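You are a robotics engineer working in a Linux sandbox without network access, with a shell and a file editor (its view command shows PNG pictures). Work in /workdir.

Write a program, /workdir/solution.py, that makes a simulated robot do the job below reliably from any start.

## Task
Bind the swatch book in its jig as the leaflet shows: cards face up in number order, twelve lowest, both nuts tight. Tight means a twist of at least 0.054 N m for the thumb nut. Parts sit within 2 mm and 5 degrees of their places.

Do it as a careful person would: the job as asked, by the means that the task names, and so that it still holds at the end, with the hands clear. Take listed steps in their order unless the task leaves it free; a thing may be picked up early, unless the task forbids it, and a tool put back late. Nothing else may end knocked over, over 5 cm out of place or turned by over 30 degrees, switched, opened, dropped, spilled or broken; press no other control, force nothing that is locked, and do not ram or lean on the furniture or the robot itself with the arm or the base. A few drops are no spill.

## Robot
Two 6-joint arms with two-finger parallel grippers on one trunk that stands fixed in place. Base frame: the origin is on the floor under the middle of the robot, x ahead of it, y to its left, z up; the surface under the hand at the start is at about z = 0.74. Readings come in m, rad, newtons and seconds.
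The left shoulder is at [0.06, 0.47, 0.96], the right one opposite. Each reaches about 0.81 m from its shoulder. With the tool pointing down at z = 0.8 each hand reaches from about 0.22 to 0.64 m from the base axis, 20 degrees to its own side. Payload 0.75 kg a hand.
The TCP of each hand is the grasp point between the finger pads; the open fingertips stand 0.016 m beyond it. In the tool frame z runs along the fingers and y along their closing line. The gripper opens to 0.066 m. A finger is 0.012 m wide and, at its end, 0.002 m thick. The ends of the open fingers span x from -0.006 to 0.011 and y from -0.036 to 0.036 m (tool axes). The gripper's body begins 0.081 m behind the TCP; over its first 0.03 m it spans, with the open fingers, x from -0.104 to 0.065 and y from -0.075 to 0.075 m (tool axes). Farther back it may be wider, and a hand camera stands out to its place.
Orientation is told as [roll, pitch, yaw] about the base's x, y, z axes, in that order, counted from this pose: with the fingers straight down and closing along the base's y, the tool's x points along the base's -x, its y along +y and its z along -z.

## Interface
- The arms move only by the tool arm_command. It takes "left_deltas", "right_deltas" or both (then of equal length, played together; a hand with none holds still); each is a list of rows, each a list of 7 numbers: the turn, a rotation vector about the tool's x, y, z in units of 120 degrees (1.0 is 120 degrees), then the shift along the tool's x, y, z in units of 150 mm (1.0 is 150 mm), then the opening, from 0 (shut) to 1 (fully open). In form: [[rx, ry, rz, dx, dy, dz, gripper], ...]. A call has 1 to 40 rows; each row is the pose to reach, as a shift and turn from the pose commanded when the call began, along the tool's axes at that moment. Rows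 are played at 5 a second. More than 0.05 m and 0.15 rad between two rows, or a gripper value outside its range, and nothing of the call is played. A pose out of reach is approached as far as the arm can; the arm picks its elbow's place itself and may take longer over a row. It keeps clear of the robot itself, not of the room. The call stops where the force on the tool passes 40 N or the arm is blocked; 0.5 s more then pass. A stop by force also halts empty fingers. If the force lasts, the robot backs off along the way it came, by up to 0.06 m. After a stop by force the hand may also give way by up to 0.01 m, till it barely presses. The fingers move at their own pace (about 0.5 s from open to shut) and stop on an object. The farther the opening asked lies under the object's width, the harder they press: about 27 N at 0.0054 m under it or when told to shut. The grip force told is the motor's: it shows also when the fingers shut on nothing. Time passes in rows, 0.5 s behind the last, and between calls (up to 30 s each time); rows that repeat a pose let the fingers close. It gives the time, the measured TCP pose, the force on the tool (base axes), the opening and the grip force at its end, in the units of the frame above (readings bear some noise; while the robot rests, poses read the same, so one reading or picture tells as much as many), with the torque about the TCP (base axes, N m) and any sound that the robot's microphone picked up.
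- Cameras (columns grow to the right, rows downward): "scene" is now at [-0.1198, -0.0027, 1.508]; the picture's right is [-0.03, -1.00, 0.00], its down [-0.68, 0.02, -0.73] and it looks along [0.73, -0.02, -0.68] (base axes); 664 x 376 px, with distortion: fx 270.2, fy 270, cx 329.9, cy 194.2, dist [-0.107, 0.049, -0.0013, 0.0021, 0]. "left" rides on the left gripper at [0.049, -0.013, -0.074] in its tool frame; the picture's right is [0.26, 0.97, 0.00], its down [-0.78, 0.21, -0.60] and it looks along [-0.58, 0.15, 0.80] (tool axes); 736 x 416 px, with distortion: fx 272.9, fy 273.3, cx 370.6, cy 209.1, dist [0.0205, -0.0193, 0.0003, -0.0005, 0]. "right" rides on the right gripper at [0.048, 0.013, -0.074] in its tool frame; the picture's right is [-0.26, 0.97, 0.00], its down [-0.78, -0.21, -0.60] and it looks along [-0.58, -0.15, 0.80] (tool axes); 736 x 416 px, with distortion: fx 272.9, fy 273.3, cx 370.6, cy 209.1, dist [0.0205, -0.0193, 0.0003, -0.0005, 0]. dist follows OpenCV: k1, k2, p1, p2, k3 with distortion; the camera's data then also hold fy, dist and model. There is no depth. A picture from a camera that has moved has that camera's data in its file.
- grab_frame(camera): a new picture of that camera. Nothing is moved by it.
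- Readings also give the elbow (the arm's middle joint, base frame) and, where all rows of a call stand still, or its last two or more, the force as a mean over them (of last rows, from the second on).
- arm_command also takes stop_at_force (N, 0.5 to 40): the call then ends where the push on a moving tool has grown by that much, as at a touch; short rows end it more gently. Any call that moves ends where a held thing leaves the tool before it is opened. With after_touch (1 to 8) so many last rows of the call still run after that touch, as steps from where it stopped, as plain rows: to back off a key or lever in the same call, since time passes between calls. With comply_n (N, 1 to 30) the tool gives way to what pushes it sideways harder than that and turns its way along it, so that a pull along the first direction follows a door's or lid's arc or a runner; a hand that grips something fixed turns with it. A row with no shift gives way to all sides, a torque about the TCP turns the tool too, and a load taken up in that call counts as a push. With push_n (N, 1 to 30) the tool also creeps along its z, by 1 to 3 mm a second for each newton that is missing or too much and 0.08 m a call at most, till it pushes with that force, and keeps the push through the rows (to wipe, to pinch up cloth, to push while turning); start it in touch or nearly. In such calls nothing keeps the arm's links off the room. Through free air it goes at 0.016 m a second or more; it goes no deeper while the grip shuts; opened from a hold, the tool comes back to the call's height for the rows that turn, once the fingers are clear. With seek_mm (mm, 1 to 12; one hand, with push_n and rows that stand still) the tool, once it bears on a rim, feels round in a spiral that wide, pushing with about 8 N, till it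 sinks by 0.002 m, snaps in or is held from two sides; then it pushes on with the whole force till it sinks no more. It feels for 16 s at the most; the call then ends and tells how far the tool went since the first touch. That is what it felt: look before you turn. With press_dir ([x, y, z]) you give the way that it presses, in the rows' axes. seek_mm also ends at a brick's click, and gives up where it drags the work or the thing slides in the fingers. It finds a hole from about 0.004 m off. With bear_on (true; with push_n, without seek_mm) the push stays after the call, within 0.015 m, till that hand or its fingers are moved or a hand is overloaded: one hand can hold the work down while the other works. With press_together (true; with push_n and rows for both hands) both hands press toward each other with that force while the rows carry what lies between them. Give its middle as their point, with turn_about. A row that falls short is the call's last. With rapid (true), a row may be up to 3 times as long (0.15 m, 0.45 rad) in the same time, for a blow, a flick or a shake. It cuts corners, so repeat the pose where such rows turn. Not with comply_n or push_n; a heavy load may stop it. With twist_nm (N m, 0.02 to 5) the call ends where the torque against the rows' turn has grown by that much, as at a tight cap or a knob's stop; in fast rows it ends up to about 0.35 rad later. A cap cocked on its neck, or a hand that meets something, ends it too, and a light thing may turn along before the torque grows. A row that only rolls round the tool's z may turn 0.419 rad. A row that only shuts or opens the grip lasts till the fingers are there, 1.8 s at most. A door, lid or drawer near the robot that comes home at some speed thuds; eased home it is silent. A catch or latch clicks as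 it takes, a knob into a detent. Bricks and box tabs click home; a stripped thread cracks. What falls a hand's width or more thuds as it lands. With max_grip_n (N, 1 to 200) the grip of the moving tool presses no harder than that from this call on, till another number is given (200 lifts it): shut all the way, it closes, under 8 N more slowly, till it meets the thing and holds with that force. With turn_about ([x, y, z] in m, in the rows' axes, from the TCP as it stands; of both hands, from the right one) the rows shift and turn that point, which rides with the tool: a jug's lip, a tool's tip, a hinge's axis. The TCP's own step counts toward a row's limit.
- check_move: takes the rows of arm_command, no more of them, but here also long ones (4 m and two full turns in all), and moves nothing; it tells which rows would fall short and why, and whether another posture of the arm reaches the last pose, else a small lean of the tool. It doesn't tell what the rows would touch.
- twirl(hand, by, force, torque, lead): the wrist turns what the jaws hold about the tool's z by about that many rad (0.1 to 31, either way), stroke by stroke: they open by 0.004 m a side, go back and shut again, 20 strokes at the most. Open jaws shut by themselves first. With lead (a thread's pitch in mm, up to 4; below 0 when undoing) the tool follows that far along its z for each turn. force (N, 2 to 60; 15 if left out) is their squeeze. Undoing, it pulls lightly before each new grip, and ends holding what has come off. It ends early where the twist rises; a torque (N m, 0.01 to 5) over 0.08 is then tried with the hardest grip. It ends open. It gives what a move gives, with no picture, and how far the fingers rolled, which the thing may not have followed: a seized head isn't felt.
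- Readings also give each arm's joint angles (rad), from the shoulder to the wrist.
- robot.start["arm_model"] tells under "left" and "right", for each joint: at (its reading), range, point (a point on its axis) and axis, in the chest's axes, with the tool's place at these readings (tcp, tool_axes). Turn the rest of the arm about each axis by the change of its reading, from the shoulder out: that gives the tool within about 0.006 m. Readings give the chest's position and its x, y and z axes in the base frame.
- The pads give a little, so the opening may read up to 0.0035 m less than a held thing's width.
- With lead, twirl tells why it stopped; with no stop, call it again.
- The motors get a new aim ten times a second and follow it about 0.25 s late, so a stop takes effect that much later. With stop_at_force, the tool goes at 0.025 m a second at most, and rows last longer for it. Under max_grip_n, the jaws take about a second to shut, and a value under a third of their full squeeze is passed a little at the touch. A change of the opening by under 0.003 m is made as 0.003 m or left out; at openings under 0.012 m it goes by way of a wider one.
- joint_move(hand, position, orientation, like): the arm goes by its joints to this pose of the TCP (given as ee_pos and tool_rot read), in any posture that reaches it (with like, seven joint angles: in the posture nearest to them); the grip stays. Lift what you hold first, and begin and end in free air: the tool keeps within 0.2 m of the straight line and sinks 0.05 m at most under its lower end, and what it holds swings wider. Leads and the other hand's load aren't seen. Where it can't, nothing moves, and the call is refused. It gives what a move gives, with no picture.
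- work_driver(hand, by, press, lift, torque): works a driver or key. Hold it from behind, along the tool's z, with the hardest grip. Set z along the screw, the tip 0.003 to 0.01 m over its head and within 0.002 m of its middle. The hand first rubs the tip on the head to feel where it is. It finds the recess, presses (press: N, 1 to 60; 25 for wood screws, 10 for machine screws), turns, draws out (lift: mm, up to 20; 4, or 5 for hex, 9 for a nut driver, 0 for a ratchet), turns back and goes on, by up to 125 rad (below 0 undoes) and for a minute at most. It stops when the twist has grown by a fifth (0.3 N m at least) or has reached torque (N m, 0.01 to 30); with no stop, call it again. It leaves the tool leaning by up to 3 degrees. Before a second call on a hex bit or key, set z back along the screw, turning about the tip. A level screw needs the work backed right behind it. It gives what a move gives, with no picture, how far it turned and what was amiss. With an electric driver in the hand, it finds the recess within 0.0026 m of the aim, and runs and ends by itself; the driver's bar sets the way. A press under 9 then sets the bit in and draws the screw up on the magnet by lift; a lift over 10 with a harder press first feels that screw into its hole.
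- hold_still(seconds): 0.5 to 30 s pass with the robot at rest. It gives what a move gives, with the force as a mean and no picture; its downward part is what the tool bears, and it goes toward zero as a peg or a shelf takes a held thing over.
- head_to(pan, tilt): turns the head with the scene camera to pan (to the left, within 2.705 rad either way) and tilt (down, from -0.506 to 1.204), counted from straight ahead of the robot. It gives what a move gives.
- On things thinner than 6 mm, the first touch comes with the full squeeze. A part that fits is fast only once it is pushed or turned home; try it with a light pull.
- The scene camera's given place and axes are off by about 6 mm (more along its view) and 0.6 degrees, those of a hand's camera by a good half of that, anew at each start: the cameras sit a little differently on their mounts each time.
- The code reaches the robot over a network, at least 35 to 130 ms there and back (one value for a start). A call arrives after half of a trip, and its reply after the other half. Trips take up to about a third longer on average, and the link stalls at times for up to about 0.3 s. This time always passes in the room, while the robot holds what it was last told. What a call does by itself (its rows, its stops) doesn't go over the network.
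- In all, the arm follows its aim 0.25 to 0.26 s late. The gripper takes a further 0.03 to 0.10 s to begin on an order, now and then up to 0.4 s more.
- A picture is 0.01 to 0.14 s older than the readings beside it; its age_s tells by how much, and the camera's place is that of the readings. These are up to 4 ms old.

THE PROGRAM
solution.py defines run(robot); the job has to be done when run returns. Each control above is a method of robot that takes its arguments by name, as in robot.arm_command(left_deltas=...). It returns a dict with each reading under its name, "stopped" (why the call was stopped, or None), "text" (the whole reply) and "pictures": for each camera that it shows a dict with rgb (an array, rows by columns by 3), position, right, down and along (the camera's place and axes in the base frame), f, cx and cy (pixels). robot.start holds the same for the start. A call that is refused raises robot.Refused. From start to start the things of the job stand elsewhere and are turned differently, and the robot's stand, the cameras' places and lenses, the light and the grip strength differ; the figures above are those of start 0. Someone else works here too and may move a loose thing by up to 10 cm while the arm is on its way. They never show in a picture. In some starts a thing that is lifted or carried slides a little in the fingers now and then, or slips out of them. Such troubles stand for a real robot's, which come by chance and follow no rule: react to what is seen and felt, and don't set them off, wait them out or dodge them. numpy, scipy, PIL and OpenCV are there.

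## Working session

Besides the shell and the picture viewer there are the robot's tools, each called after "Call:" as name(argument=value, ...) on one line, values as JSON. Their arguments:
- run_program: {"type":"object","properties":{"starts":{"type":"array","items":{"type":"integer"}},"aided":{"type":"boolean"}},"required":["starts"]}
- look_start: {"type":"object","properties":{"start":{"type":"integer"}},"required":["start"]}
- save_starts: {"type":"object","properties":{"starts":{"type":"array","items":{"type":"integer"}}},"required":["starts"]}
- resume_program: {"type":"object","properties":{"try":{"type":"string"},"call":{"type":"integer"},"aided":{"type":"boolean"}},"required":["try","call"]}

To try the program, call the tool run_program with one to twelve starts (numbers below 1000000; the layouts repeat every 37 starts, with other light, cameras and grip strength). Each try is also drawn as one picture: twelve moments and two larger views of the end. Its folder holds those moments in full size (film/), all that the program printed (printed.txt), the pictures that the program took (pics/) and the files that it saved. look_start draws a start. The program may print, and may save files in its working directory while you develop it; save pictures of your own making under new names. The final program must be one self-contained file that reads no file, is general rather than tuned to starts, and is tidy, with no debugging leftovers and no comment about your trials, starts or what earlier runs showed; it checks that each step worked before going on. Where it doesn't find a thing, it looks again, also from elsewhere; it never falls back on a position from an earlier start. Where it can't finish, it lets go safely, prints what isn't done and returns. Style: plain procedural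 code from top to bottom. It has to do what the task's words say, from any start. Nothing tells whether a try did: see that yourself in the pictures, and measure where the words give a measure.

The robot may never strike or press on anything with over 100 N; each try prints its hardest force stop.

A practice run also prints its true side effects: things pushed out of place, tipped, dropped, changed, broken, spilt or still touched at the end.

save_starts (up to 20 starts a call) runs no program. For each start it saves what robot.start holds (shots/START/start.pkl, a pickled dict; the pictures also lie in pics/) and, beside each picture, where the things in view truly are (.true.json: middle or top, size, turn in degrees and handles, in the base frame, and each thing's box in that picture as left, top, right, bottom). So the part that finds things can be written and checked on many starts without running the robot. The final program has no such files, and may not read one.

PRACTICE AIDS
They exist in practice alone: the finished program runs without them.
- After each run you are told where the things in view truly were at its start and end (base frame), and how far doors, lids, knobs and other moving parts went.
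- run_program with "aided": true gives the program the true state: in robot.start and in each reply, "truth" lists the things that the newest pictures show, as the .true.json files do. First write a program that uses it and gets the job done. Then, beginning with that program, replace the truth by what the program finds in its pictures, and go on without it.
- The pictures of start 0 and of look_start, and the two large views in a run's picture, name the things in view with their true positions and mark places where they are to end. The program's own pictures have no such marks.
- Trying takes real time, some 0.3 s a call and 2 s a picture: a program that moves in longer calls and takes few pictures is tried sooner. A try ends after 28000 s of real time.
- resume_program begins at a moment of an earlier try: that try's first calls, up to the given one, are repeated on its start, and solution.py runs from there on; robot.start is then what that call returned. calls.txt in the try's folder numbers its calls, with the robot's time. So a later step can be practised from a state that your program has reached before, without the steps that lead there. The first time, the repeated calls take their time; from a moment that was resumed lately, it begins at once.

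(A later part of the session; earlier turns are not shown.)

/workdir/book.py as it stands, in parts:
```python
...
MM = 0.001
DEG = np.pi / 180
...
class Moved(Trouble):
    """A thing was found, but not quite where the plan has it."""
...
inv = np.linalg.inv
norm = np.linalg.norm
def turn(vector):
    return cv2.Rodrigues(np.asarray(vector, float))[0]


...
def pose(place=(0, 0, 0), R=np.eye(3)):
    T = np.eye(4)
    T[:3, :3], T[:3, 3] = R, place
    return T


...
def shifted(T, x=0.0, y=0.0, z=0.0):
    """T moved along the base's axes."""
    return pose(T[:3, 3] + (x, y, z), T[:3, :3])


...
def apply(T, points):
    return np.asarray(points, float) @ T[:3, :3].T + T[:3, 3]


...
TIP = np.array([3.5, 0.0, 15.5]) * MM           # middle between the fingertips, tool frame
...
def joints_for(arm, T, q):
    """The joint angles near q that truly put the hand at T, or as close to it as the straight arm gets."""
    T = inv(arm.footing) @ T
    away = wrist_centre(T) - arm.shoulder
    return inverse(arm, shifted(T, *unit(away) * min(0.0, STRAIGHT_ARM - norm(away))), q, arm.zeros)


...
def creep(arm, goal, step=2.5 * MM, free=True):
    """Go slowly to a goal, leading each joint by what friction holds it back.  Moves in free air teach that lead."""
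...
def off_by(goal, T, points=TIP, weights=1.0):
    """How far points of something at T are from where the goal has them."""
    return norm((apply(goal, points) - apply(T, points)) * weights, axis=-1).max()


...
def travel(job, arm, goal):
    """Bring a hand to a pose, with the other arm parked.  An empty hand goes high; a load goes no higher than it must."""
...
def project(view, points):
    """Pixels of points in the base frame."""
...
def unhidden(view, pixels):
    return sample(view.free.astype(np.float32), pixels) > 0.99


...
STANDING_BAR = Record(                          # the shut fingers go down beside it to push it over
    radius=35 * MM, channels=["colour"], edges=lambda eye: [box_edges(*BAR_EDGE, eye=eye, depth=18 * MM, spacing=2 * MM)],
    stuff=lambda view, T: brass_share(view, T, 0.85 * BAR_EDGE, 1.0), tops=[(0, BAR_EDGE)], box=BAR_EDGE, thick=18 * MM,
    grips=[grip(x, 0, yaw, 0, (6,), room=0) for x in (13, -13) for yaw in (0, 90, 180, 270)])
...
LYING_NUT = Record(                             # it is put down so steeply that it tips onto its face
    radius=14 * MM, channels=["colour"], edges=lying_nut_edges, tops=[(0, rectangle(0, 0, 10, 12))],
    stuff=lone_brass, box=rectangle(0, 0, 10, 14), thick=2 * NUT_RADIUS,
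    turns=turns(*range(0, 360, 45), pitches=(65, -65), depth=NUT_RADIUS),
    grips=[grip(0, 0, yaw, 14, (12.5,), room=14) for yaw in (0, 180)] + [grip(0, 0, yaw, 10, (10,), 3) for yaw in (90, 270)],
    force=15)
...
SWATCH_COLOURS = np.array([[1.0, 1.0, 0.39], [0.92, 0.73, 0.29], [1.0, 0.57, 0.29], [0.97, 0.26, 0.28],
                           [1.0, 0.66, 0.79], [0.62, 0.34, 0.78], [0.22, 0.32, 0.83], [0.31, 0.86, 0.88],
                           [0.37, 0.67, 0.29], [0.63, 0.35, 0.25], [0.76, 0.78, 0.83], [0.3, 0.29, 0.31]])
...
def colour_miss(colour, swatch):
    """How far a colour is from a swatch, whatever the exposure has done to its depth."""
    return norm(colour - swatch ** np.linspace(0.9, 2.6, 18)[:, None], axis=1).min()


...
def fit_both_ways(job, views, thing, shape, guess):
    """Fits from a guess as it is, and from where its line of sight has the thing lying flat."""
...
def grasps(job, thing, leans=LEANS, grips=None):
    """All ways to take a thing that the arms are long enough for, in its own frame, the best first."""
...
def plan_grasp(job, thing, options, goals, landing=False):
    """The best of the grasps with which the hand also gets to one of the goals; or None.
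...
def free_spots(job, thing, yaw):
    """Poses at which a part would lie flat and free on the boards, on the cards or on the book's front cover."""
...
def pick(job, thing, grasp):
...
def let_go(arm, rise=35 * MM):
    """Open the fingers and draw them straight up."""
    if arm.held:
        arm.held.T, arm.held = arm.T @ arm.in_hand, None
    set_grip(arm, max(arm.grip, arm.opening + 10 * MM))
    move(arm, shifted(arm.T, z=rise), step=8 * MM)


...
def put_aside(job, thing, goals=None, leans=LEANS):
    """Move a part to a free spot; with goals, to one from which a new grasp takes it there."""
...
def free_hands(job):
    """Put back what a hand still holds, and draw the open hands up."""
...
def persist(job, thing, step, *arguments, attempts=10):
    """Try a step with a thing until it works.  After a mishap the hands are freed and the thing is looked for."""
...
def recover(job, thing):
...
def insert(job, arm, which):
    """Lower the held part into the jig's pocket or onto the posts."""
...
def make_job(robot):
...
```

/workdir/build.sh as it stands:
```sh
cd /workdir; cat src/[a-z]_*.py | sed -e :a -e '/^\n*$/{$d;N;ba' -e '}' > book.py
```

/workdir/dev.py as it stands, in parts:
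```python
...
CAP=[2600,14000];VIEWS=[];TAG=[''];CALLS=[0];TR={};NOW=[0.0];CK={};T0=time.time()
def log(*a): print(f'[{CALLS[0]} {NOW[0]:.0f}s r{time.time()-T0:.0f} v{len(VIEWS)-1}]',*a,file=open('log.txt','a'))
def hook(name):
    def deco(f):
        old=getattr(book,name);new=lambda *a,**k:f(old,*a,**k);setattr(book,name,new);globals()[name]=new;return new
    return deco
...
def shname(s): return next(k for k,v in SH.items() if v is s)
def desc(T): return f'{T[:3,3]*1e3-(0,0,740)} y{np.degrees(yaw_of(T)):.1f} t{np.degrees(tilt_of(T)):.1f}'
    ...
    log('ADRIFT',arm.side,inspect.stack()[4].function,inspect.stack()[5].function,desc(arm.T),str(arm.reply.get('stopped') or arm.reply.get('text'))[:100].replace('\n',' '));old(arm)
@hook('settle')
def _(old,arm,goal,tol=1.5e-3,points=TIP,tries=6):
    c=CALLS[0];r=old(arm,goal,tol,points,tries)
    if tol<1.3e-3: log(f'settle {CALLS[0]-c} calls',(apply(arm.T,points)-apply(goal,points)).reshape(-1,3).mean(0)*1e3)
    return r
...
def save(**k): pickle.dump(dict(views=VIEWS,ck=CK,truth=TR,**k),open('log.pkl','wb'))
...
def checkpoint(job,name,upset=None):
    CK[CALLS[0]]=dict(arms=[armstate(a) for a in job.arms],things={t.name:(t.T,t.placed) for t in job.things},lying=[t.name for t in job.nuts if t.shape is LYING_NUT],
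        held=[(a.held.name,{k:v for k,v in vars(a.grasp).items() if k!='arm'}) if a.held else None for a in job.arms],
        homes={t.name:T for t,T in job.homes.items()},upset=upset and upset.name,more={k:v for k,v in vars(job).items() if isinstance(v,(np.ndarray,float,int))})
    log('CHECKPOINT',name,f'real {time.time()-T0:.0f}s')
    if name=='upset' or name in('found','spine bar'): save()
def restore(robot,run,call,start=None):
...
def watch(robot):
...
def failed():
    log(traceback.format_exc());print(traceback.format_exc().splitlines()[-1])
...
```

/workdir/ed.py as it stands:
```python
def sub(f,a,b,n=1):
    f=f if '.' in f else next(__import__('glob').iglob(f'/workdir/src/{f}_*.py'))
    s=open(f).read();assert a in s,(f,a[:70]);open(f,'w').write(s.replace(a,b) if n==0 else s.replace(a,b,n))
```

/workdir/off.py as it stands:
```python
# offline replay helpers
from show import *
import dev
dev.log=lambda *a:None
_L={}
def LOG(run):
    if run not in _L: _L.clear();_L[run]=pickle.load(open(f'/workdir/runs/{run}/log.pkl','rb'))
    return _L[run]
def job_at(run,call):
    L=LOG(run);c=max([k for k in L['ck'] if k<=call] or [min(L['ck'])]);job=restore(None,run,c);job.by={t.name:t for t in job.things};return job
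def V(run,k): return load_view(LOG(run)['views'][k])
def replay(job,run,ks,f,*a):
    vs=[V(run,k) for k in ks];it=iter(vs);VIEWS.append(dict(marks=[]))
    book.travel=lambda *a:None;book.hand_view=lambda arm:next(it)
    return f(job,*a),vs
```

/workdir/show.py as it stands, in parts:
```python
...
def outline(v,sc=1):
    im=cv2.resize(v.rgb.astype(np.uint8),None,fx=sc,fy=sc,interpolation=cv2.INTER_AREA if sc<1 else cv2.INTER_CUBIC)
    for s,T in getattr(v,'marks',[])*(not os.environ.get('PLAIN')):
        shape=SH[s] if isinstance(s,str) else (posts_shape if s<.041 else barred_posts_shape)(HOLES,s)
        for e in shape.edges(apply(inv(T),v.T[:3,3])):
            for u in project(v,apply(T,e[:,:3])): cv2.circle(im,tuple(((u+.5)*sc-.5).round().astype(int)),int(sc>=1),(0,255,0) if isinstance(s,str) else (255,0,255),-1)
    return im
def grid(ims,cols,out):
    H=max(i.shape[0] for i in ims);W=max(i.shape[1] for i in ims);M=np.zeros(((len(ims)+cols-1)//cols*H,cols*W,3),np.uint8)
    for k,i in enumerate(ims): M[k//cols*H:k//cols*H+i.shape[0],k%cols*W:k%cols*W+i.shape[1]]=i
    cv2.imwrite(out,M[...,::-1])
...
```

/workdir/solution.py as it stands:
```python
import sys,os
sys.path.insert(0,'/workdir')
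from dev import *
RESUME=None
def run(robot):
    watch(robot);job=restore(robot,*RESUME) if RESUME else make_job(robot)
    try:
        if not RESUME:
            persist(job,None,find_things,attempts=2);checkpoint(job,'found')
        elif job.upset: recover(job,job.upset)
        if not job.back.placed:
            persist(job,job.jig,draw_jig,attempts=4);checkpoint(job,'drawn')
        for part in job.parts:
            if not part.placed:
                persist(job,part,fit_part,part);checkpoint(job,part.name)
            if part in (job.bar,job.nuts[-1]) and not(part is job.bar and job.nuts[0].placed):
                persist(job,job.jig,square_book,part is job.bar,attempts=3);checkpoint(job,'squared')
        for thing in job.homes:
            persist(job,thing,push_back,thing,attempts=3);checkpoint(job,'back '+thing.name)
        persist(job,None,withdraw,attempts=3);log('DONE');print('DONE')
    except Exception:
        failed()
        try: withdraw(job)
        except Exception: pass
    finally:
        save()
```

```bash
cd /workdir; cat > e13.py <<'E'
from ed import sub
sub('f','''            fits += [fit_both_ways(job, [view], thing, STANDING_BAR, T @ pose((x * MM, 0, 0)))[1]
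                     for T in starts for x in (-8, -4, 0, 4, 8)]
''','''            standing = [fit_both_ways(job, [view], thing, STANDING_BAR, T @ pose((x * MM, 0, 0)))[1]
                        for T in starts for x in (-8, -4, 0, 4, 8)]
            fits += [fit for fit in standing if fit.score > 0.9]
''')
sub('b','''    """Creep until the readings have the hand at the goal; the height counts for less."""
    for _ in range(tries):
        creep(arm, goal)
        if off_by(goal, arm.T, points, (1, 1, 0.4)) < tolerance:
            return
''','''    """Creep until the readings have the hand at the goal.  The height counts for less, and late tries may be less exact."""
    for count in range(tries + 8):
        creep(arm, goal)
        if off_by(goal, arm.T, points, (1, 1, 0.4)) < tolerance * (1 + 0.12 * max(0, count + 3 - tries)):
            return
''')
sub('i','''[4 * MM] * 2, 1 * MM, [0.2 * DEG] * 2, 1.5 * DEG]''','''[4 * MM] * 2, (0.1 if job.bar.placed else 1) * MM, [0.2 * DEG] * 2, 1.5 * DEG]''')
E
python e13.py; sh build.sh; python - <<'E'
import re
s=open('dev.py').read()
s=s.replace("""    c=CALLS[0];r=old(arm,goal,tol,points,tries)
""","""    c=CALLS[0];CR.clear();r=old(arm,goal,tol,points,tries)
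    if len(CR)>8: log('slow',arm.side,' '.join(f'{off_by(goal,T,points,(1,1,.4))*1e3:.1f}' for T,q in CR),'q',np.array([q for T,q in CR]).round(2).tolist(),'slack',arm.slack/DEG)
""").replace("@hook('settle')","CR=[]\n@hook('creep')\ndef _(old,arm,goal,*a,**k):\n    old(arm,goal,*a,**k);CR.append((arm.T,(arm.q-joints_for(arm,goal,arm.q))/DEG))\n@hook('settle')")
open('dev.py','w').write(s)
E
awk -F'[[ ]' '($2>=498 && $2<=540)||($2>=660 && $2<=690)' runs/038_start184/log.txt | grep -v "BOARD\|CHECK" | cut -c1-170 | sed 's/ [0-9]*s r[0-9]*//'; python show.py 038_start184 2 1 134 135 136 172
```

```text
[498 v133] inhand s0.99/0.99/0.46 d [0.4  0.09 0.43] [-0.05  0.14  0.57] open 55.4 F8.3
[500 v134] inhand s0.89/0.89/0.45 d [-0.1  -0.07 -0.05] [-0.12  0.57  0.16] open 55.4 F8.2
[500 v134] posts True d [-0.04  0.17 -0.23] y90.7 z30.3 0.97/0.7 0.53/0.9 0.69/0.6 0.51/0.6 0.38/0.7
[508 v134] settle 5 calls [-0.27  0.28 -0.29]
[509 v134] lower 1 [ 0.98 -1.17  0.04]
[510 v135] inhand s0.99/0.99/0.46 d [ 0.13  0.06 -0.14] [ 0.21  0.02 -0.1 ] open 55.4 F8.5
[512 v135] lower 2 [-0.19 -0.43  0.76]
[515 v136] sight card 2 False s0.30/0.30/0.80 [420.4   57.76  63.31] y90.7 t0.0 d [0. 0. 0.]  true [418.  63.  62.] y90.0 t0 [1.   0.96 0.58]
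[515 v136] TROUBLE the card 2 does not lie in its place; trying again
[522 v138] close card 3 0.00 s0.39/0.39/0.80 [0.42 0.06 0.8 ]  true [421.  62.  59.] y93.0 t0
[526 v140] close card 3 0.00 s0.38/0.38/0.74 [0.42 0.06 0.8 ]  true [421.  62.  59.] y93.0 t0
[534 v143] close card 2 0.93 s0.93/0.93/0.77 [419.74  57.56  63.27] y89.4 t0.0  true [418.  63.  62.] y90.0 t0
[534 v143] TAKE card 1 left cost0.2 lean0 at [25.  0. -6.] w56 o66
[536 v144] sight card 1 True s1.00/1.00/1.00 [532.42 280.78  16.68] y88.3 t0.1 d [-0.02 -0.25 -0.32]  true [528. 288.  15.] y89.0 t0 [0.97 0.93 0.17]
[540 v144] lower 2 [ 0.09 -0.18 -1.12]
[660 v170] sight front cover True s0.99/0.99/0.82 [419.47  56.73  68.61] y89.0 t0.0 d [-0.99 -0.26  0.  ]  true [418.  62.  67.] y90.0 t0 
[660 v170] sight jig True s0.87/0.87/0.83 [420.7   57.04  18.25] y90.6 t0.5 d [ 0.07  0.07 -0.05]  true [419.  62.  17.] y91.0 t0 
[662 v171] sight front cover True s0.99/0.99/0.83 [419.84  56.97  68.61] y89.1 t0.0 d [0.37 0.24 0.  ]  true [418.  62.  67.] y90.0 t0 
[662 v171] sight jig True s1.00/1.00/0.68 [420.06  56.88  18.35] y90.6 t0.6 d [-0.64 -0.16  0.1 ]  true [419.  62.  17.] y91.0 t0 
[662 v171] POCKET [ 0.12 -0.72] 1.5
[662 v171] TAKE first nut right cost2.0 lean25 at [-0.16  0.89 -5.94] w14 o28
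[665 v172] sight first nut True s0.88/0.88/1.00 [ 466.23 -398.36   10.06] y-0.0 t0.0 d [-3.65 -1.06 -0.14]  
[669 v172] settle 3 calls [-0.26 -0.09  0.52]
[670 v172] lower 1 [-0.21 -0.09 -0.36]
[671 v172] TROUBLE the fingers have missed the first nut; trying again
[678 v174] close front cover 0.98 s0.98/0.98/0.82 [419.57  57.34  68.61] y89.1 t0.0  true [418.  62.  67.] y90.0 t0
[685 v177] close first nut 0.97 s0.97/0.97/1.00 [ 439.29 -402.14   10.61] y0.0 t0.1 
[685 v177] TAKE first nut right cost2.3 lean25 at [-0.69  0.58 -5.94] w14 o28
[688 v178] sight first nut True s0.93/0.93/1.00 [ 439.29 -402.1    10.36] y0.0 t0.1 d [ 0.    0.04 -0.26]  
```

View /workdir/pics/m.png

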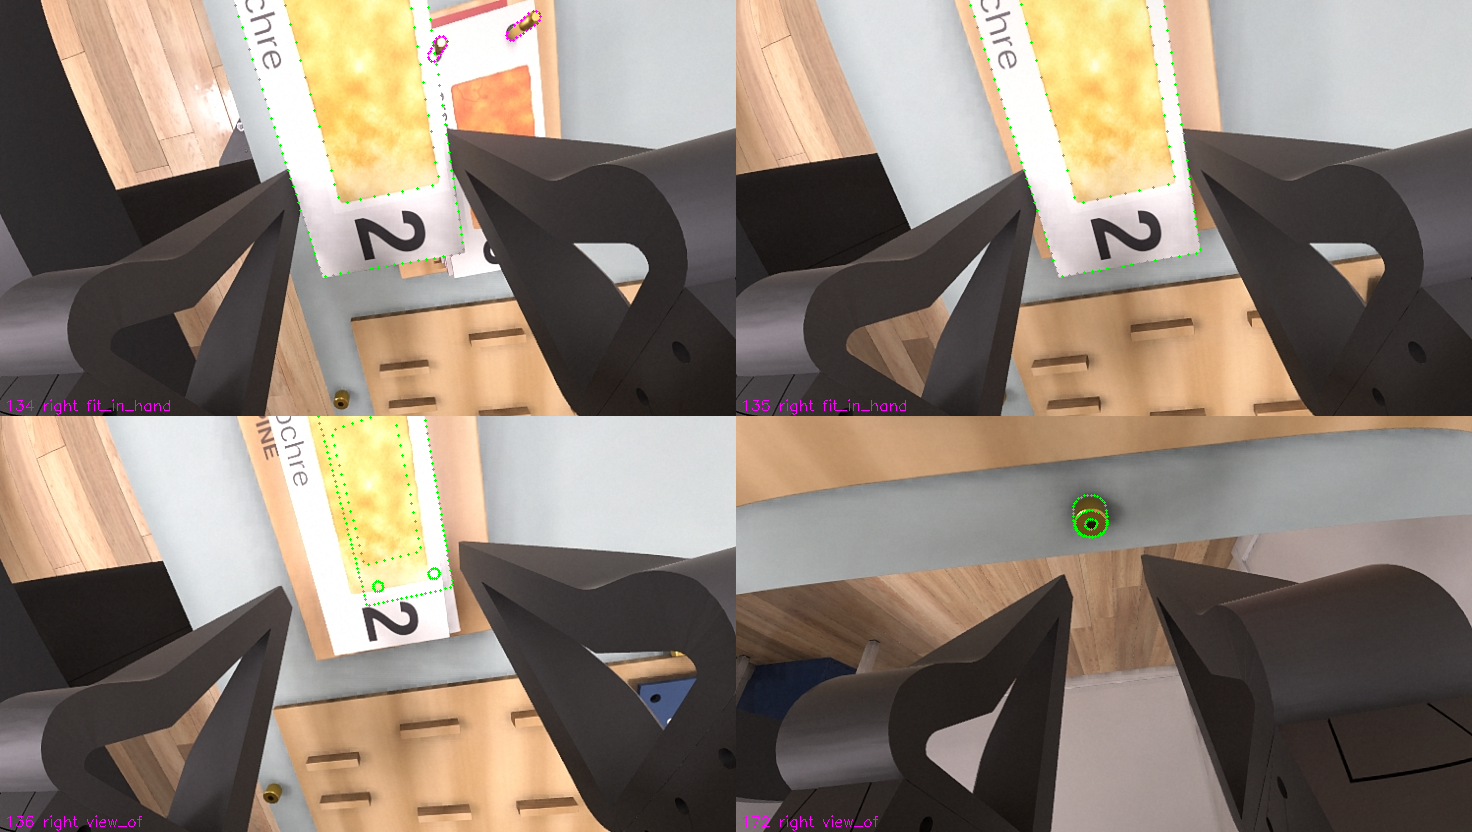

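```bash
cd /workdir; cat > e14.py <<'E'
from ed import sub
sub('f','''    """Is the swatch at a pose that of this card rather than of another one that lies open?  If it is hidden, the place tells."""''',
'''    """Is the swatch at a pose that of this card rather than of an open one near by?  If it is hidden, the place tells."""''')
sub('f','''    misses = {other.number: colour_miss(np.mean(colours, 0), SWATCH_COLOURS[other.number - 1])
              for other in job.cards if not other.placed or other.number - card.number in (0, 1)}
''','''    rivals = [other for other in job.cards if (not other.placed or other.number == card.number + 1)
              and (other.T is None or norm(other.T[:2, 3] - T[:2, 3]) < 0.11)]
    misses = {other: colour_miss(np.mean(colours, 0), SWATCH_COLOURS[other.number - 1]) for other in rivals + [card]}
''')
sub('f','''misses[card.number] < min''','''misses[card] < min''')
E
python e14.py; sh build.sh; cat > main_drop.py <<'E'
import sys,os
sys.path.insert(0,'/workdir')
from dev import *
RESUME=None
def drop(job,nut,lean,height):
    g=plan_grasp(job,nut,grasps(job,nut),[nut.T],True)
    if not g: put_aside(job,nut);raise Moved('')
    pick(job,nut,g);arm=g.arm
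    spot=min((s for c,s in free_spots(job,nut,0)),key=lambda s:norm(s[:2,3]-(job.boards[1].T[:2,3]-(.1,0))))
    T=shifted(spot,z=height)@inv(arm.in_hand);p=apply(T,TIP)
    T=pose(p,turn(T[:3,1]*lean*DEG))@pose(-p)@T
    travel(job,arm,T);let_go(arm);log('DROPPED',lean,height,desc(nut.T))
def stand(job,nut):
    if nut.shape is LYING_NUT: put_aside(job,nut)
    if nut.shape is LYING_NUT: raise Moved('still lying')
def run(robot):
    watch(robot);job=restore(robot,*RESUME) if RESUME else make_job(robot);bad=[];CAP[:]=700,1200
    try:
        persist(job,None,find_things,attempts=2);checkpoint(job,'found')
        for nut,lean,h in zip(job.nuts*3,(35,0,-35,40,20,-40),(.04,.07,.05,.03,.06,.02)):
            try:
                persist(job,nut,drop,nut,lean,h,attempts=3);recover(job,nut);log('LANDED',shname(nut.shape),desc(nut.T))
                persist(job,nut,stand,nut,attempts=5);log('NOW',shname(nut.shape),desc(nut.T))
            except Trouble as t: bad.append(str(t));log('FAILED',t);free_hands(job);break
        persist(job,None,withdraw,attempts=3);log('DONE');print('DONE',bad)
    except Exception:
        failed()
    finally:
        save()
E
cp main_drop.py solution.py
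```

```text
(no output)
```

Call:
run_program(starts=[4,28,30,9], aided=true)

```text
start 4: the program ran to its end; ended at 1020 s after 526 calls; force stops 0; side effects: none; picture: runs/039_start4/film.png
truly, at the start (base frame, m): binding jig middle [0.435, 0.01, 0.757], turned -90.0 degrees; back cover middle [0.497, -0.42, 0.771], turned -172.0 degrees; lemon yellow swatch card middle [0.466, 0.203, 0.755], turned -93.0 degrees; ochre swatch card middle [0.368, -0.172, 0.755], turned -92.0 degrees; orange swatch card middle [0.309, 0.361, 0.755], turned -93.0 degrees; scarlet swatch card middle [0.547, 0.199, 0.755], turned -93.0 degrees; rose swatch card middle [0.443, -0.324, 0.755], turned -92.0 degrees; violet swatch card middle [0.391, 0.357, 0.755], turned -93.0 degrees; ultramarine swatch card middle [0.362, -0.322, 0.755], turned -92.0 degrees; turquoise swatch card middle [0.473, 0.353, 0.755], turned -93.0 degrees; sap green swatch card middle [0.302, 0.211, 0.755], turned -93.0 degrees; burnt sienna swatch card middle [0.45, -0.176, 0.755], turned -92.0 degrees; slate grey swatch card middle [0.555, 0.349, 0.755], turned -93.0 degrees; lamp black swatch card middle [0.384, 0.207, 0.755], turned -93.0 degrees; front cover middle [0.532, -0.179, 0.755], turned -92.0 degrees; spine bar middle [0.616, -0.299, 0.742], turned 38.0 degrees
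truly, at the end (base frame, m): binding jig middle [0.435, 0.01, 0.757], turned -90.0 degrees; back cover middle [0.497, -0.42, 0.771], turned -172.0 degrees; lemon yellow swatch card middle [0.466, 0.203, 0.755], turned -93.0 degrees; ochre swatch card middle [0.368, -0.172, 0.755], turned -92.0 degrees; orange swatch card middle [0.309, 0.361, 0.755], turned -93.0 degrees; scarlet swatch card middle [0.547, 0.199, 0.755], turned -93.0 degrees; rose swatch card middle [0.443, -0.324, 0.755], turned -92.0 degrees; violet swatch card middle [0.391, 0.357, 0.755], turned -93.0 degrees; ultramarine swatch card middle [0.362, -0.322, 0.755], turned -92.0 degrees; turquoise swatch card middle [0.473, 0.353, 0.755], turned -93.0 degrees; sap green swatch card middle [0.302, 0.211, 0.755], turned -93.0 degrees; burnt sienna swatch card middle [0.45, -0.176, 0.755], turned -92.0 degrees; slate grey swatch card middle [0.555, 0.349, 0.755], turned -93.0 degrees; lamp black swatch card middle [0.384, 0.207, 0.755], turned -93.0 degrees; front cover middle [0.532, -0.179, 0.755], turned -92.0 degrees; spine bar middle [0.616, -0.299, 0.742], turned 38.0 degrees
not found: second nut; trying again
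DONE []

start 28: the program ran to its end; ended at 509 s after 296 calls; force stops 0; side effects: none; picture: runs/039_start28/film.png
truly, at the start (base frame, m): binding jig middle [0.435, 0.01, 0.757], turned -90.0 degrees; back cover middle [0.596, -0.391, 0.776], turned 166.0 degrees; lemon yellow swatch card middle [0.468, 0.226, 0.755], turned -82.0 degrees; ochre swatch card middle [0.383, -0.174, 0.755], turned -89.0 degrees; orange swatch card middle [0.283, 0.35, 0.755], turned -82.0 degrees; scarlet swatch card middle [0.549, 0.238, 0.755], turned -82.0 degrees; rose swatch card middle [0.466, -0.324, 0.755], turned -89.0 degrees; violet swatch card middle [0.364, 0.362, 0.755], turned -82.0 degrees; ultramarine swatch card middle [0.384, -0.324, 0.755], turned -89.0 degrees; turquoise swatch card middle [0.446, 0.374, 0.755], turned -82.0 degrees; sap green swatch card middle [0.305, 0.201, 0.755], turned -82.0 degrees; burnt sienna swatch card middle [0.465, -0.174, 0.755], turned -89.0 degrees; slate grey swatch card middle [0.527, 0.386, 0.755], turned -82.0 degrees; lamp black swatch card middle [0.386, 0.214, 0.755], turned -82.0 degrees; front cover middle [0.547, -0.173, 0.755], turned -89.0 degrees; spine bar middle [0.297, 0.035, 0.742], turned -106.0 degrees
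truly, at the end (base frame, m): binding jig middle [0.435, 0.01, 0.757], turned -90.0 degrees; back cover middle [0.596, -0.391, 0.776], turned 166.0 degrees; lemon yellow swatch card middle [0.468, 0.226, 0.755], turned -82.0 degrees; ochre swatch card middle [0.383, -0.174, 0.755], turned -90.0 degrees; orange swatch card middle [0.283, 0.35, 0.755], turned -82.0 degrees; scarlet swatch card middle [0.549, 0.238, 0.755], turned -82.0 degrees; rose swatch card middle [0.466, -0.323, 0.755], turned -90.0 degrees; violet swatch card middle [0.364, 0.362, 0.755], turned -82.0 degrees; ultramarine swatch card middle [0.384, -0.324, 0.755], turned -90.0 degrees; turquoise swatch card middle [0.446, 0.374, 0.755], turned -82.0 degrees; sap green swatch card middle [0.305, 0.201, 0.755], turned -82.0 degrees; burnt sienna swatch card middle [0.465, -0.173, 0.755], turned -90.0 degrees; slate grey swatch card middle [0.527, 0.386, 0.755], turned -82.0 degrees; lamp black swatch card middle [0.386, 0.214, 0.755], turned -82.0 degrees; front cover middle [0.547, -0.173, 0.755], turned -90.0 degrees; spine bar middle [0.297, 0.035, 0.742], turned -106.0 degrees
the first nut is not where it was; trying again
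DONE []

start 30: the program ran to its end; ended at 529 s after 308 calls; force stops 0; side effects: none; picture: runs/039_start30/film.png
truly, at the start (base frame, m): binding jig middle [0.435, 0.01, 0.757], turned -90.0 degrees; back cover middle [0.582, -0.365, 0.777], turned 170.0 degrees; lemon yellow swatch card middle [0.468, 0.231, 0.755], turned -92.0 degrees; ochre swatch card middle [0.371, -0.178, 0.755], turned -90.0 degrees; orange swatch card middle [0.31, 0.387, 0.755], turned -92.0 degrees; scarlet swatch card middle [0.55, 0.228, 0.755], turned -92.0 degrees; rose swatch card middle [0.452, -0.328, 0.755], turned -90.0 degrees; violet swatch card middle [0.392, 0.384, 0.755], turned -92.0 degrees; ultramarine swatch card middle [0.37, -0.328, 0.755], turned -90.0 degrees; turquoise swatch card middle [0.474, 0.381, 0.755], turned -92.0 degrees; sap green swatch card middle [0.305, 0.237, 0.755], turned -92.0 degrees; burnt sienna swatch card middle [0.453, -0.178, 0.755], turned -90.0 degrees; slate grey swatch card middle [0.556, 0.378, 0.755], turned -92.0 degrees; lamp black swatch card middle [0.386, 0.234, 0.755], turned -92.0 degrees; front cover middle [0.535, -0.179, 0.755], turned -90.0 degrees; spine bar middle [0.323, 0.036, 0.742], turned -64.0 degrees
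truly, at the end (base frame, m): binding jig middle [0.435, 0.01, 0.757], turned -90.0 degrees; back cover middle [0.582, -0.365, 0.777], turned 170.0 degrees; lemon yellow swatch card middle [0.468, 0.231, 0.755], turned -92.0 degrees; ochre swatch card middle [0.37, -0.177, 0.755], turned -91.0 degrees; orange swatch card middle [0.31, 0.387, 0.755], turned -92.0 degrees; scarlet swatch card middle [0.55, 0.228, 0.755], turned -92.0 degrees; rose swatch card middle [0.451, -0.327, 0.755], turned -91.0 degrees; violet swatch card middle [0.392, 0.384, 0.755], turned -92.0 degrees; ultramarine swatch card middle [0.369, -0.327, 0.755], turned -91.0 degrees; turquoise swatch card middle [0.474, 0.381, 0.755], turned -92.0 degrees; sap green swatch card middle [0.305, 0.237, 0.755], turned -92.0 degrees; burnt sienna swatch card middle [0.452, -0.177, 0.755], turned -91.0 degrees; slate grey swatch card middle [0.556, 0.378, 0.755], turned -92.0 degrees; lamp black swatch card middle [0.386, 0.234, 0.755], turned -92.0 degrees; front cover middle [0.534, -0.178, 0.755], turned -91.0 degrees; spine bar middle [0.323, 0.036, 0.742], turned -64.0 degrees
the second nut does not lie where it was put; trying again
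the second nut is not where it was; trying again
the second nut is not where it was; trying again
DONE ['the second nut is not where it was']

start 9: the program ran to its end; ended at 608 s after 334 calls; force stops 0; side effects: none; picture: runs/039_start9/film.png
truly, at the start (base frame, m): binding jig middle [0.435, 0.01, 0.757], turned -90.0 degrees; back cover middle [0.623, -0.347, 0.77], turned 179.0 degrees; lemon yellow swatch card middle [0.469, 0.213, 0.755], turned -93.0 degrees; ochre swatch card middle [0.368, -0.182, 0.755], turned -89.0 degrees; orange swatch card middle [0.314, 0.372, 0.755], turned -93.0 degrees; scarlet swatch card middle [0.551, 0.208, 0.755], turned -93.0 degrees; rose swatch card middle [0.452, -0.331, 0.755], turned -89.0 degrees; violet swatch card middle [0.396, 0.367, 0.755], turned -93.0 degrees; ultramarine swatch card middle [0.369, -0.331, 0.755], turned -89.0 degrees; turquoise swatch card middle [0.478, 0.362, 0.755], turned -93.0 degrees; sap green swatch card middle [0.306, 0.222, 0.755], turned -93.0 degrees; burnt sienna swatch card middle [0.45, -0.181, 0.755], turned -89.0 degrees; slate grey swatch card middle [0.56, 0.358, 0.755], turned -93.0 degrees; lamp black swatch card middle [0.388, 0.217, 0.755], turned -93.0 degrees; front cover middle [0.532, -0.18, 0.755], turned -89.0 degrees; spine bar middle [0.392, -0.424, 0.746], turned -146.0 degrees
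truly, at the end (base frame, m): binding jig middle [0.435, 0.01, 0.757], turned -90.0 degrees; back cover middle [0.623, -0.346, 0.77], turned 179.0 degrees; lemon yellow swatch card middle [0.469, 0.213, 0.755], turned -93.0 degrees; ochre swatch card middle [0.368, -0.181, 0.755], turned -90.0 degrees; orange swatch card middle [0.314, 0.372, 0.755], turned -93.0 degrees; scarlet swatch card middle [0.551, 0.208, 0.755], turned -93.0 degrees; rose swatch card middle [0.451, -0.33, 0.755], turned -89.0 degrees; violet swatch card middle [0.396, 0.367, 0.755], turned -93.0 degrees; ultramarine swatch card middle [0.369, -0.33, 0.755], turned -89.0 degrees; turquoise swatch card middle [0.478, 0.362, 0.755], turned -93.0 degrees; sap green swatch card middle [0.306, 0.222, 0.755], turned -93.0 degrees; burnt sienna swatch card middle [0.45, -0.18, 0.755], turned -90.0 degrees; slate grey swatch card middle [0.56, 0.358, 0.755], turned -93.0 degrees; lamp black swatch card middle [0.388, 0.217, 0.755], turned -93.0 degrees; front cover middle [0.532, -0.18, 0.755], turned -90.0 degrees; spine bar middle [0.392, -0.424, 0.746], turned -145.0 degrees
the fingers have missed the first nut; trying again
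DONE []
```

```bash
cd /workdir; for r in 4 28 30 9; do echo == $r; grep "DROPPED\|LANDED\|NOW\|TROUBLE\|FAILED" runs/039_start$r/log.txt | sed 's/ [0-9]*s r[0-9]*//' | cut -c1-90; done
```

```text
== 4
[264 v121] TROUBLE not found: second nut; trying again
[369 v164] DROPPED 35 0.04 [ 314.34 -247.37   55.49] y0.3 t34.3
[383 v169] LANDED NUT [ 306.69 -248.19   16.83] y-0.0 t0.2
[383 v169] NOW NUT [ 306.69 -248.19   16.83] y-0.0 t0.2
[396 v171] DROPPED 0 0.07 [ 309.83 -214.22   85.42] y0.1 t0.5
[408 v176] LANDED NUT [ 309.51 -214.55   17.36] y0.0 t0.0
[408 v176] NOW NUT [ 309.51 -214.55   17.36] y0.0 t0.0
[425 v178] DROPPED -35 0.05 [ 306.07 -247.29   56.24] y-2.7 t25.5
[441 v183] LANDED NUT [ 309.16 -244.84   16.73] y0.0 t0.1
[441 v183] NOW NUT [ 309.16 -244.84   16.73] y0.0 t0.1
[457 v185] DROPPED 40 0.03 [ 305.91 -270.03   44.31] y-5.8 t39.9
[471 v190] LANDED NUT [ 301.24 -277.49   17.23] y-0.0 t0.1
[471 v190] NOW NUT [ 301.24 -277.49   17.23] y-0.0 t0.1
[485 v192] DROPPED 20 0.06 [ 307.8  -243.44   76.06] y-1.5 t19.6
[497 v197] LANDED NUT [ 301.01 -249.07   17.12] y0.0 t0.1
[497 v197] NOW NUT [ 301.01 -249.07   17.12] y0.0 t0.1
[509 v199] DROPPED -40 0.02 [ 307.87 -218.35   38.82] y-5.8 t40.5
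[523 v204] LANDED NUT [ 310.73 -206.84   16.08] y-0.0 t0.1
[523 v204] NOW NUT [ 310.73 -206.84   16.08] y-0.0 t0.1
== 28
[119 v49] DROPPED 35 0.04 [ 334.   -253.41   58.29] y-0.2 t34.3
[133 v54] LANDED NUT [ 325.92 -253.63   15.82] y0.0 t0.1
[133 v54] NOW NUT [ 325.92 -253.63   15.82] y0.0 t0.1
[147 v56] DROPPED 0 0.07 [ 327.38 -229.91   90.45] y-0.4 t0.7
[159 v61] LANDED NUT [ 327.21 -229.64   16.44] y0.0 t0.0
[159 v61] NOW NUT [ 327.21 -229.64   16.44] y0.0 t0.0
[174 v63] DROPPED -35 0.05 [ 323.16 -265.69   65.09] y-4.4 t35.3
[188 v68] LANDED NUT [ 326.73 -259.71   15.9 ] y-0.0 t0.0
[188 v68] NOW NUT [ 326.73 -259.71   15.9 ] y-0.0 t0.0
[202 v70] DROPPED 40 0.03 [ 331.01 -219.79   45.9 ] y-6.3 t40.0
[216 v75] LANDED NUT [ 327.15 -226.9    16.12] y0.0 t0.0
[216 v75] NOW NUT [ 327.15 -226.9    16.12] y0.0 t0.0
[219 v76] TROUBLE the first nut is not where it was; trying again
[250 v85] DROPPED 20 0.06 [ 328.86 -267.15   76.8 ] y-1.2 t19.3
[262 v90] LANDED NUT [ 323.01 -269.43   16.83] y0.0 t0.1
[262 v90] NOW NUT [ 323.01 -269.43   16.83] y0.0 t0.1
[274 v92] DROPPED -40 0.02 [ 324.07 -235.45   42.14] y-8.1 t40.7
[293 v97] LANDED NUT [ 330.8  -231.43   15.84] y-0.0 t0.1
[293 v97] NOW NUT [ 330.8  -231.43   15.84] y-0.0 t0.1
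== 30
[104 v42] DROPPED 35 0.04 [ 319.69 -250.07   54.77] y0.3 t34.4
[118 v47] LANDED NUT [ 311.49 -249.5    14.47] y-0.0 t0.1
[118 v47] NOW NUT [ 311.49 -249.5    14.47] y-0.0 t0.1
[130 v49] DROPPED 0 0.07 [ 286.16 -276.18   90.57] y-0.1 t0.4
[142 v54] LANDED LYING_NUT [ 288.14 -276.04   19.99] y2.7 t0.0
[165 v58] TROUBLE the second nut does not lie where it was put; trying again
[179 v63] NOW NUT [ 312.16 -308.     15.93] y0.0 t0.0
[194 v65] DROPPED -35 0.05 [ 312.76 -251.36   56.92] y-2.8 t26.1
[210 v70] LANDED NUT [ 316.51 -246.74   14.79] y-0.0 t0.2
[210 v70] NOW NUT [ 316.51 -246.74   14.79] y-0.0 t0.2
[227 v72] DROPPED 40 0.03 [ 289.71 -248.68   41.92] y-7.4 t39.8
[241 v77] LANDED NUT [ 284.53 -254.25   14.5 ] y-2.1 t18.6
[241 v77] NOW NUT [ 284.53 -254.25   14.5 ] y-2.1 t18.6
[254 v79] DROPPED 20 0.06 [ 314.83 -220.69   75.45] y-1.4 t19.9
[266 v84] LANDED NUT [ 309.38 -224.73   15.84] y-0.0 t0.2
[266 v84] NOW NUT [ 309.38 -224.73   15.84] y-0.0 t0.2
[269 v85] TROUBLE the second nut is not where it was; trying again
[286 v91] TROUBLE the second nut is not where it was; trying again
[303 v97] FAILED the second nut is not where it was
== 9
[142 v63] TROUBLE the fingers have missed the first nut; trying again
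[186 v78] DROPPED 35 0.04 [ 316.19 -251.13   51.22] y-4.7 t34.6
[200 v83] LANDED NUT [ 312.44 -257.82   15.55] y0.0 t0.0
[200 v83] NOW NUT [ 312.44 -257.82   15.55] y0.0 t0.0
[216 v85] DROPPED 0 0.07 [ 315.82 -287.86   87.7 ] y0.2 t0.7
[228 v90] LANDED NUT [ 315.92 -287.68   16.03] y-0.0 t0.0
[228 v90] NOW NUT [ 315.92 -287.68   16.03] y-0.0 t0.0
[241 v92] DROPPED -35 0.05 [ 307.15 -247.03   68.7 ] y-4.4 t35.3
[253 v97] LANDED NUT [ 310.85 -239.65   14.31] y0.0 t0.1
[253 v97] NOW NUT [ 310.85 -239.65   14.31] y0.0 t0.1
[265 v99] DROPPED 40 0.03 [ 317.25 -270.28   48.08] y-7.5 t39.1
[279 v104] LANDED NUT [ 311.06 -275.8    15.96] y-0.0 t0.0
[279 v104] NOW NUT [ 311.06 -275.8    15.96] y-0.0 t0.0
[292 v106] DROPPED 20 0.06 [ 311.39 -241.11   80.23] y-1.8 t19.2
[304 v111] LANDED NUT [ 306.44 -245.87   14.97] y-0.0 t0.2
[304 v111] NOW NUT [ 306.44 -245.87   14.97] y-0.0 t0.2
[317 v113] DROPPED -40 0.02 [ 310.46 -286.52   41.31] y-6.0 t41.1
[331 v118] LANDED NUT [ 311.7  -279.01   14.74] y-0.0 t0.1
[331 v118] NOW NUT [ 311.7  -279.01   14.74] y-0.0 t0.1
```

```bash
cd /workdir; grep "close\|sight" runs/039_start4/log.txt | sed 's/ [0-9]*s r[0-9]*//' | cut -c1-120 | head -34; echo; awk -F'[[ ]' '$2>=266' runs/039_start30/log.txt | sed 's/ [0-9]*s r[0-9]*//' | cut -c1-130; awk -F'[[ ]' '$2>=128 && $2<=160' runs/039_start9/log.txt | sed 's/ [0-9]*s r[0-9]*//' | cut -c1-130
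```

```text
[60 v27] close jig 0.99 s0.99/0.99/0.89 [438.13   8.05  18.05] y89.5 t0.2  true [435.  10.  17.] y90.0 t0
[67 v30] close back cover 0.92 s0.92/0.98/1.00 [ 497.03 -419.19    7.3 ] y8.2 t6.4  true [ 497. -420.   31.] y8.0 t6
[71 v32] close front cover 0.99 s0.99/0.99/0.97 [ 534.38 -181.38   15.09] y87.2 t1.8  true [ 532. -179.   15.] y88.0 t0
[75 v34] close spine bar 0.98 s0.98/0.98/1.00 [ 617.41 -301.47    4.  ] y37.7 t0.0  true [ 616. -299.    2.] y-142.0 t0
[82 v37] close first nut 0.00 s0.56/0.64/0.37 LYING [0.49 0.07 0.77] 
[87 v39] close second nut 0.00 s0.67/0.63/1.00 LYING [ 0.42 -0.01  0.78] 
[93 v42] close first nut 0.00 s0.47/0.56/1.00 LYING [ 0.38 -0.15  0.77] 
[97 v44] close second nut 0.00 s0.43/0.52/1.00 LYING [ 0.4  -0.14  0.75] 
[103 v47] close first nut 0.95 s0.95/0.95/1.00 [ 676.81 -262.34   10.51] y-0.0 t0.0 
[109 v50] close second nut 0.00 s0.42/0.50/1.00 [ 0.38 -0.17  0.77] 
[116 v53] close second nut 0.00 s0.70/0.66/0.54 LYING [0.47 0.06 0.78] 
[133 v60] close second nut 0.00 s0.47/0.45/0.62 LYING [ 0.45 -0.03  0.78] 
[140 v63] close second nut 0.00 none [0.33 0.3  0.77] 
[152 v68] close second nut 0.00 s0.35/0.44/1.00 [0.33 0.36 0.77] 
[158 v71] close second nut 0.00 s0.47/0.56/1.00 [0.31 0.23 0.77] 
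[164 v74] close second nut 0.00 s0.39/0.50/1.00 LYING [0.46 0.19 0.75] 
[172 v78] close second nut 0.00 none [0.42 0.42 0.76] 
[180 v82] close second nut 0.00 none [0.59 0.42 0.76] 
[189 v86] close second nut 0.00 s0.45/0.54/1.00 LYING [ 0.37 -0.15  0.77] 
[196 v89] close second nut 0.00 s0.54/0.62/1.00 LYING [0.39 0.07 0.77] 
[203 v92] close second nut 0.00 s0.45/0.56/1.00 [ 0.36 -0.15  0.77] 
[209 v95] close second nut 0.00 none [ 0.39 -0.24  0.77] 
[225 v103] close second nut 0.00 s0.41/0.42/1.00 LYING [ 0.56 -0.4   0.76] 
[232 v106] close second nut 0.00 none [0.49 0.28 0.77] 
[238 v109] close second nut 0.00 s0.52/0.52/0.50 [0.38 0.05 0.77] 
[252 v115] close second nut 0.00 s0.35/0.35/1.00 [0.44 0.15 0.77] 
[323 v149] close jig 0.99 s0.99/0.99/0.89 [438.47   7.73  18.19] y89.5 t0.1  true [435.  10.  17.] y90.0 t0
[330 v152] close second nut 0.00 s0.38/0.38/1.00 [ 0.4  -0.17  0.75] 
[337 v155] close second nut 0.00 s0.44/0.48/1.00 [0.48 0.07 0.77] 
[344 v158] close second nut 0.00 s0.47/0.58/1.00 LYING [ 0.4  -0.14  0.75] 
[352 v162] close second nut 0.97 s0.97/0.97/1.00 [ 293.72 -102.26   17.03] y0.0 t0.0 
[355 v163] sight first nut True s0.91/0.91/1.00 [ 676.58 -262.5    10.46] y-0.0 t0.0 d [-0.23 -0.16 -0.05]  
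[376 v166] close jig 1.00 s1.00/1.00/0.75 [438.44   7.73  18.12] y89.7 t0.2  true [435.  10.  17.] y90.0 t0
[383 v169] close first nut 0.97 s0.97/0.97/1.00 [ 306.69 -248.19   16.83] y-0.0 t0.2 

[266 v84] close first nut 0.97 s0.97/0.97/1.00 [ 309.38 -224.73   15.84] y-0.0 t0.2 
[266 v84] LANDED NUT [ 309.38 -224.73   15.84] y-0.0 t0.2
[266 v84] NOW NUT [ 309.38 -224.73   15.84] y-0.0 t0.2
[266 v84] TAKE second nut right cost0.0 lean0 at [-0.77 -0.64 -7.5 ] w14 o28
[269 v85] sight second nut False s0.65/0.62/1.00 LYING [ 282.92 -252.48   14.5 ] y-2.1 t18.6 d [0. 0. 0.]  
[269 v85] TROUBLE the second nut is not where it was; trying again
[269 v85] CHECKPOINT upset real 344s
[276 v87] close jig 1.00 s1.00/1.00/0.84 [435.89  14.23  18.58] y90.3 t0.0  true [435.  10.  17.] y90.0 t0
[279 v88] BOARD right board [ 0.09 -1.4 ] -0.1
[283 v90] close second nut 0.87 s0.87/0.87/1.00 [ 283.89 -253.27   16.02] y-0.0 t0.0 
[283 v90] TAKE second nut right cost0.0 lean0 at [-0.77 -0.64 -7.5 ] w14 o28
[286 v91] sight second nut False s0.71/0.88/1.00 [ 283.89 -253.27   16.02] y-0.0 t0.0 d [0. 0. 0.]  
[286 v91] TROUBLE the second nut is not where it was; trying again
[286 v91] CHECKPOINT upset real 371s
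[293 v93] close jig 0.98 s0.98/0.98/0.84 [435.68  14.43  18.64] y90.3 t0.2  true [435.  10.  17.] y90.0 t0
[296 v94] BOARD right board [-0.14  0.18] 0.0
[300 v96] close second nut 0.72 s0.82/0.82/1.00 [ 283.43 -253.33   15.85] y0.0 t0.0 
[300 v96] TAKE second nut right cost0.0 lean0 at [-0.77 -0.64 -7.5 ] w14 o28
[303 v97] sight second nut False s0.70/0.88/1.00 [ 283.43 -253.33   15.85] y0.0 t0.0 d [0. 0. 0.]  
[303 v97] FAILED the second nut is not where it was
[308 v97] DONE
[135 v62] close spine bar 0.85 s0.85/0.97/1.00 [ 394.62 -424.62    5.1 ] y32.6 t3.6  true [ 392. -424.    6.] y34.0 t8
[135 v62] CHECKPOINT found real 208s
[135 v62] TAKE first nut left cost0.0 lean0 at [-0.5   0.87 -7.5 ] w14 o28
[138 v63] sight first nut True s0.99/0.99/1.00 [311.47  51.88   9.22] y0.0 t0.3 d [ 0.17  0.08 -0.14]  
[140 v63] settle 1 calls [ 0.29  0.61 -1.16]
[141 v63] lower 1 [ 1.78 -0.91  0.39]
[142 v63] TROUBLE the fingers have missed the first nut; trying again
[142 v63] CHECKPOINT upset real 216s
[148 v65] close jig 1.00 s1.00/1.00/0.60 [436.83   9.38  17.51] y90.0 t0.2  true [435.  10.  17.] y90.0 t0
[150 v66] BOARD left board [-1.52  0.39] 0.0
[154 v68] close first nut 0.00 s0.00/0.03/1.00 [0.31 0.05 0.75] 
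[158 v70] close first nut 0.00 s0.47/0.50/0.49 [0.31 0.05 0.75] 
```

```bash
cd /workdir; cat > t25.py <<'E'
from off import *
ims=[]
for run,k,P in(('039_start30',85,(.283,-.253,.75)),('039_start30',90,(.283,-.253,.75)),('039_start30',91,(.283,-.253,.75)),('039_start30',97,(.283,-.253,.75))):
    v=V(run,k);im=outline(v,3);u=(project(v,np.array(P))*3).astype(int);ims.append(im[max(u[1]-150,0):u[1]+150,max(u[0]-180,0):u[0]+180])
run='039_start4';P=np.array((.2937,-.10226,.757));L=LOG(run)
for k in range(26,121):
    v=V(run,k);u=project(v,P)
    if unhidden(v,u[None])[0] and norm(v.T[:3,3]-P)<.45 and L['views'][k]['tag']=='view_of':
        print(k,round(norm(v.T[:3,3]-P),2),end='; ')
        if len(ims)<12: v.marks=[];im=outline(v,3);u=(u*3).astype(int);ims.append(im[max(u[1]-150,0):u[1]+150,max(u[0]-180,0):u[0]+180].copy());cv2.putText(ims[-1],str(k),(4,20),0,.7,(255,0,255),2)
grid(ims,4,'pics/m.png')
E
python t25.py; awk -F'[[ ]' '$2>=160 && $2<=176' runs/039_start9/log.txt | cut -c1-130
```

```text
[164 318s r245 v73] close first nut 0.00 s0.50/0.59/1.00 [0.3  0.21 0.77] 
[170 329s r253 v76] close first nut 0.98 s0.98/0.98/1.00 [342.09   6.02  10.91] y0.0 t0.2 
[170 329s r253 v76] TAKE first nut right cost0.0 lean0 at [-0.5  -0.87 -7.5 ] w14 o28
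[173 338s r258 v77] sight first nut True s0.98/0.98/1.00 [341.93   5.66  10.69] y0.0 t0.2 d [-0.17 -0.36 -0.21]  Traceback (most recent call last):
  File "/workdir/t25.py", line 8, in <module>
    if unhidden(v,u[None])[0] and norm(v.T[:3,3]-P)<.45 and L['views'][k]['tag']=='view_of':
       ~~~~~~~~^^^^^^^^^^^
  File "/workdir/book.py", line 472, in unhidden
    return sample(view.free.astype(np.float32), pixels) > 0.99
           ~~~~~~^^^^^^^^^^^^^^^^^^^^^^^^^^^^^^^^^^^^^^
  File "/workdir/book.py", line 443, in sample
    return cv2.remap(image, pixels.astype(np.float32), None, cv2.INTER_LINEAR)
           ~~~~~~~~~^^^^^^^^^^^^^^^^^^^^^^^^^^^^^^^^^^^^^^^^^^^^^^^^^^^^^^^^^^
cv2.error: OpenCV(4.12.0) /io/opencv/modules/imgproc/src/imgwarp.cpp:1821: error: (-215:Assertion failed) ((map1.type() == CV_32FC2 || map1.type() == CV_16SC2) && map2.empty()) || (map1.type() == CV_32FC1 && map2.type() == CV_32FC1) in function 'remap'
```

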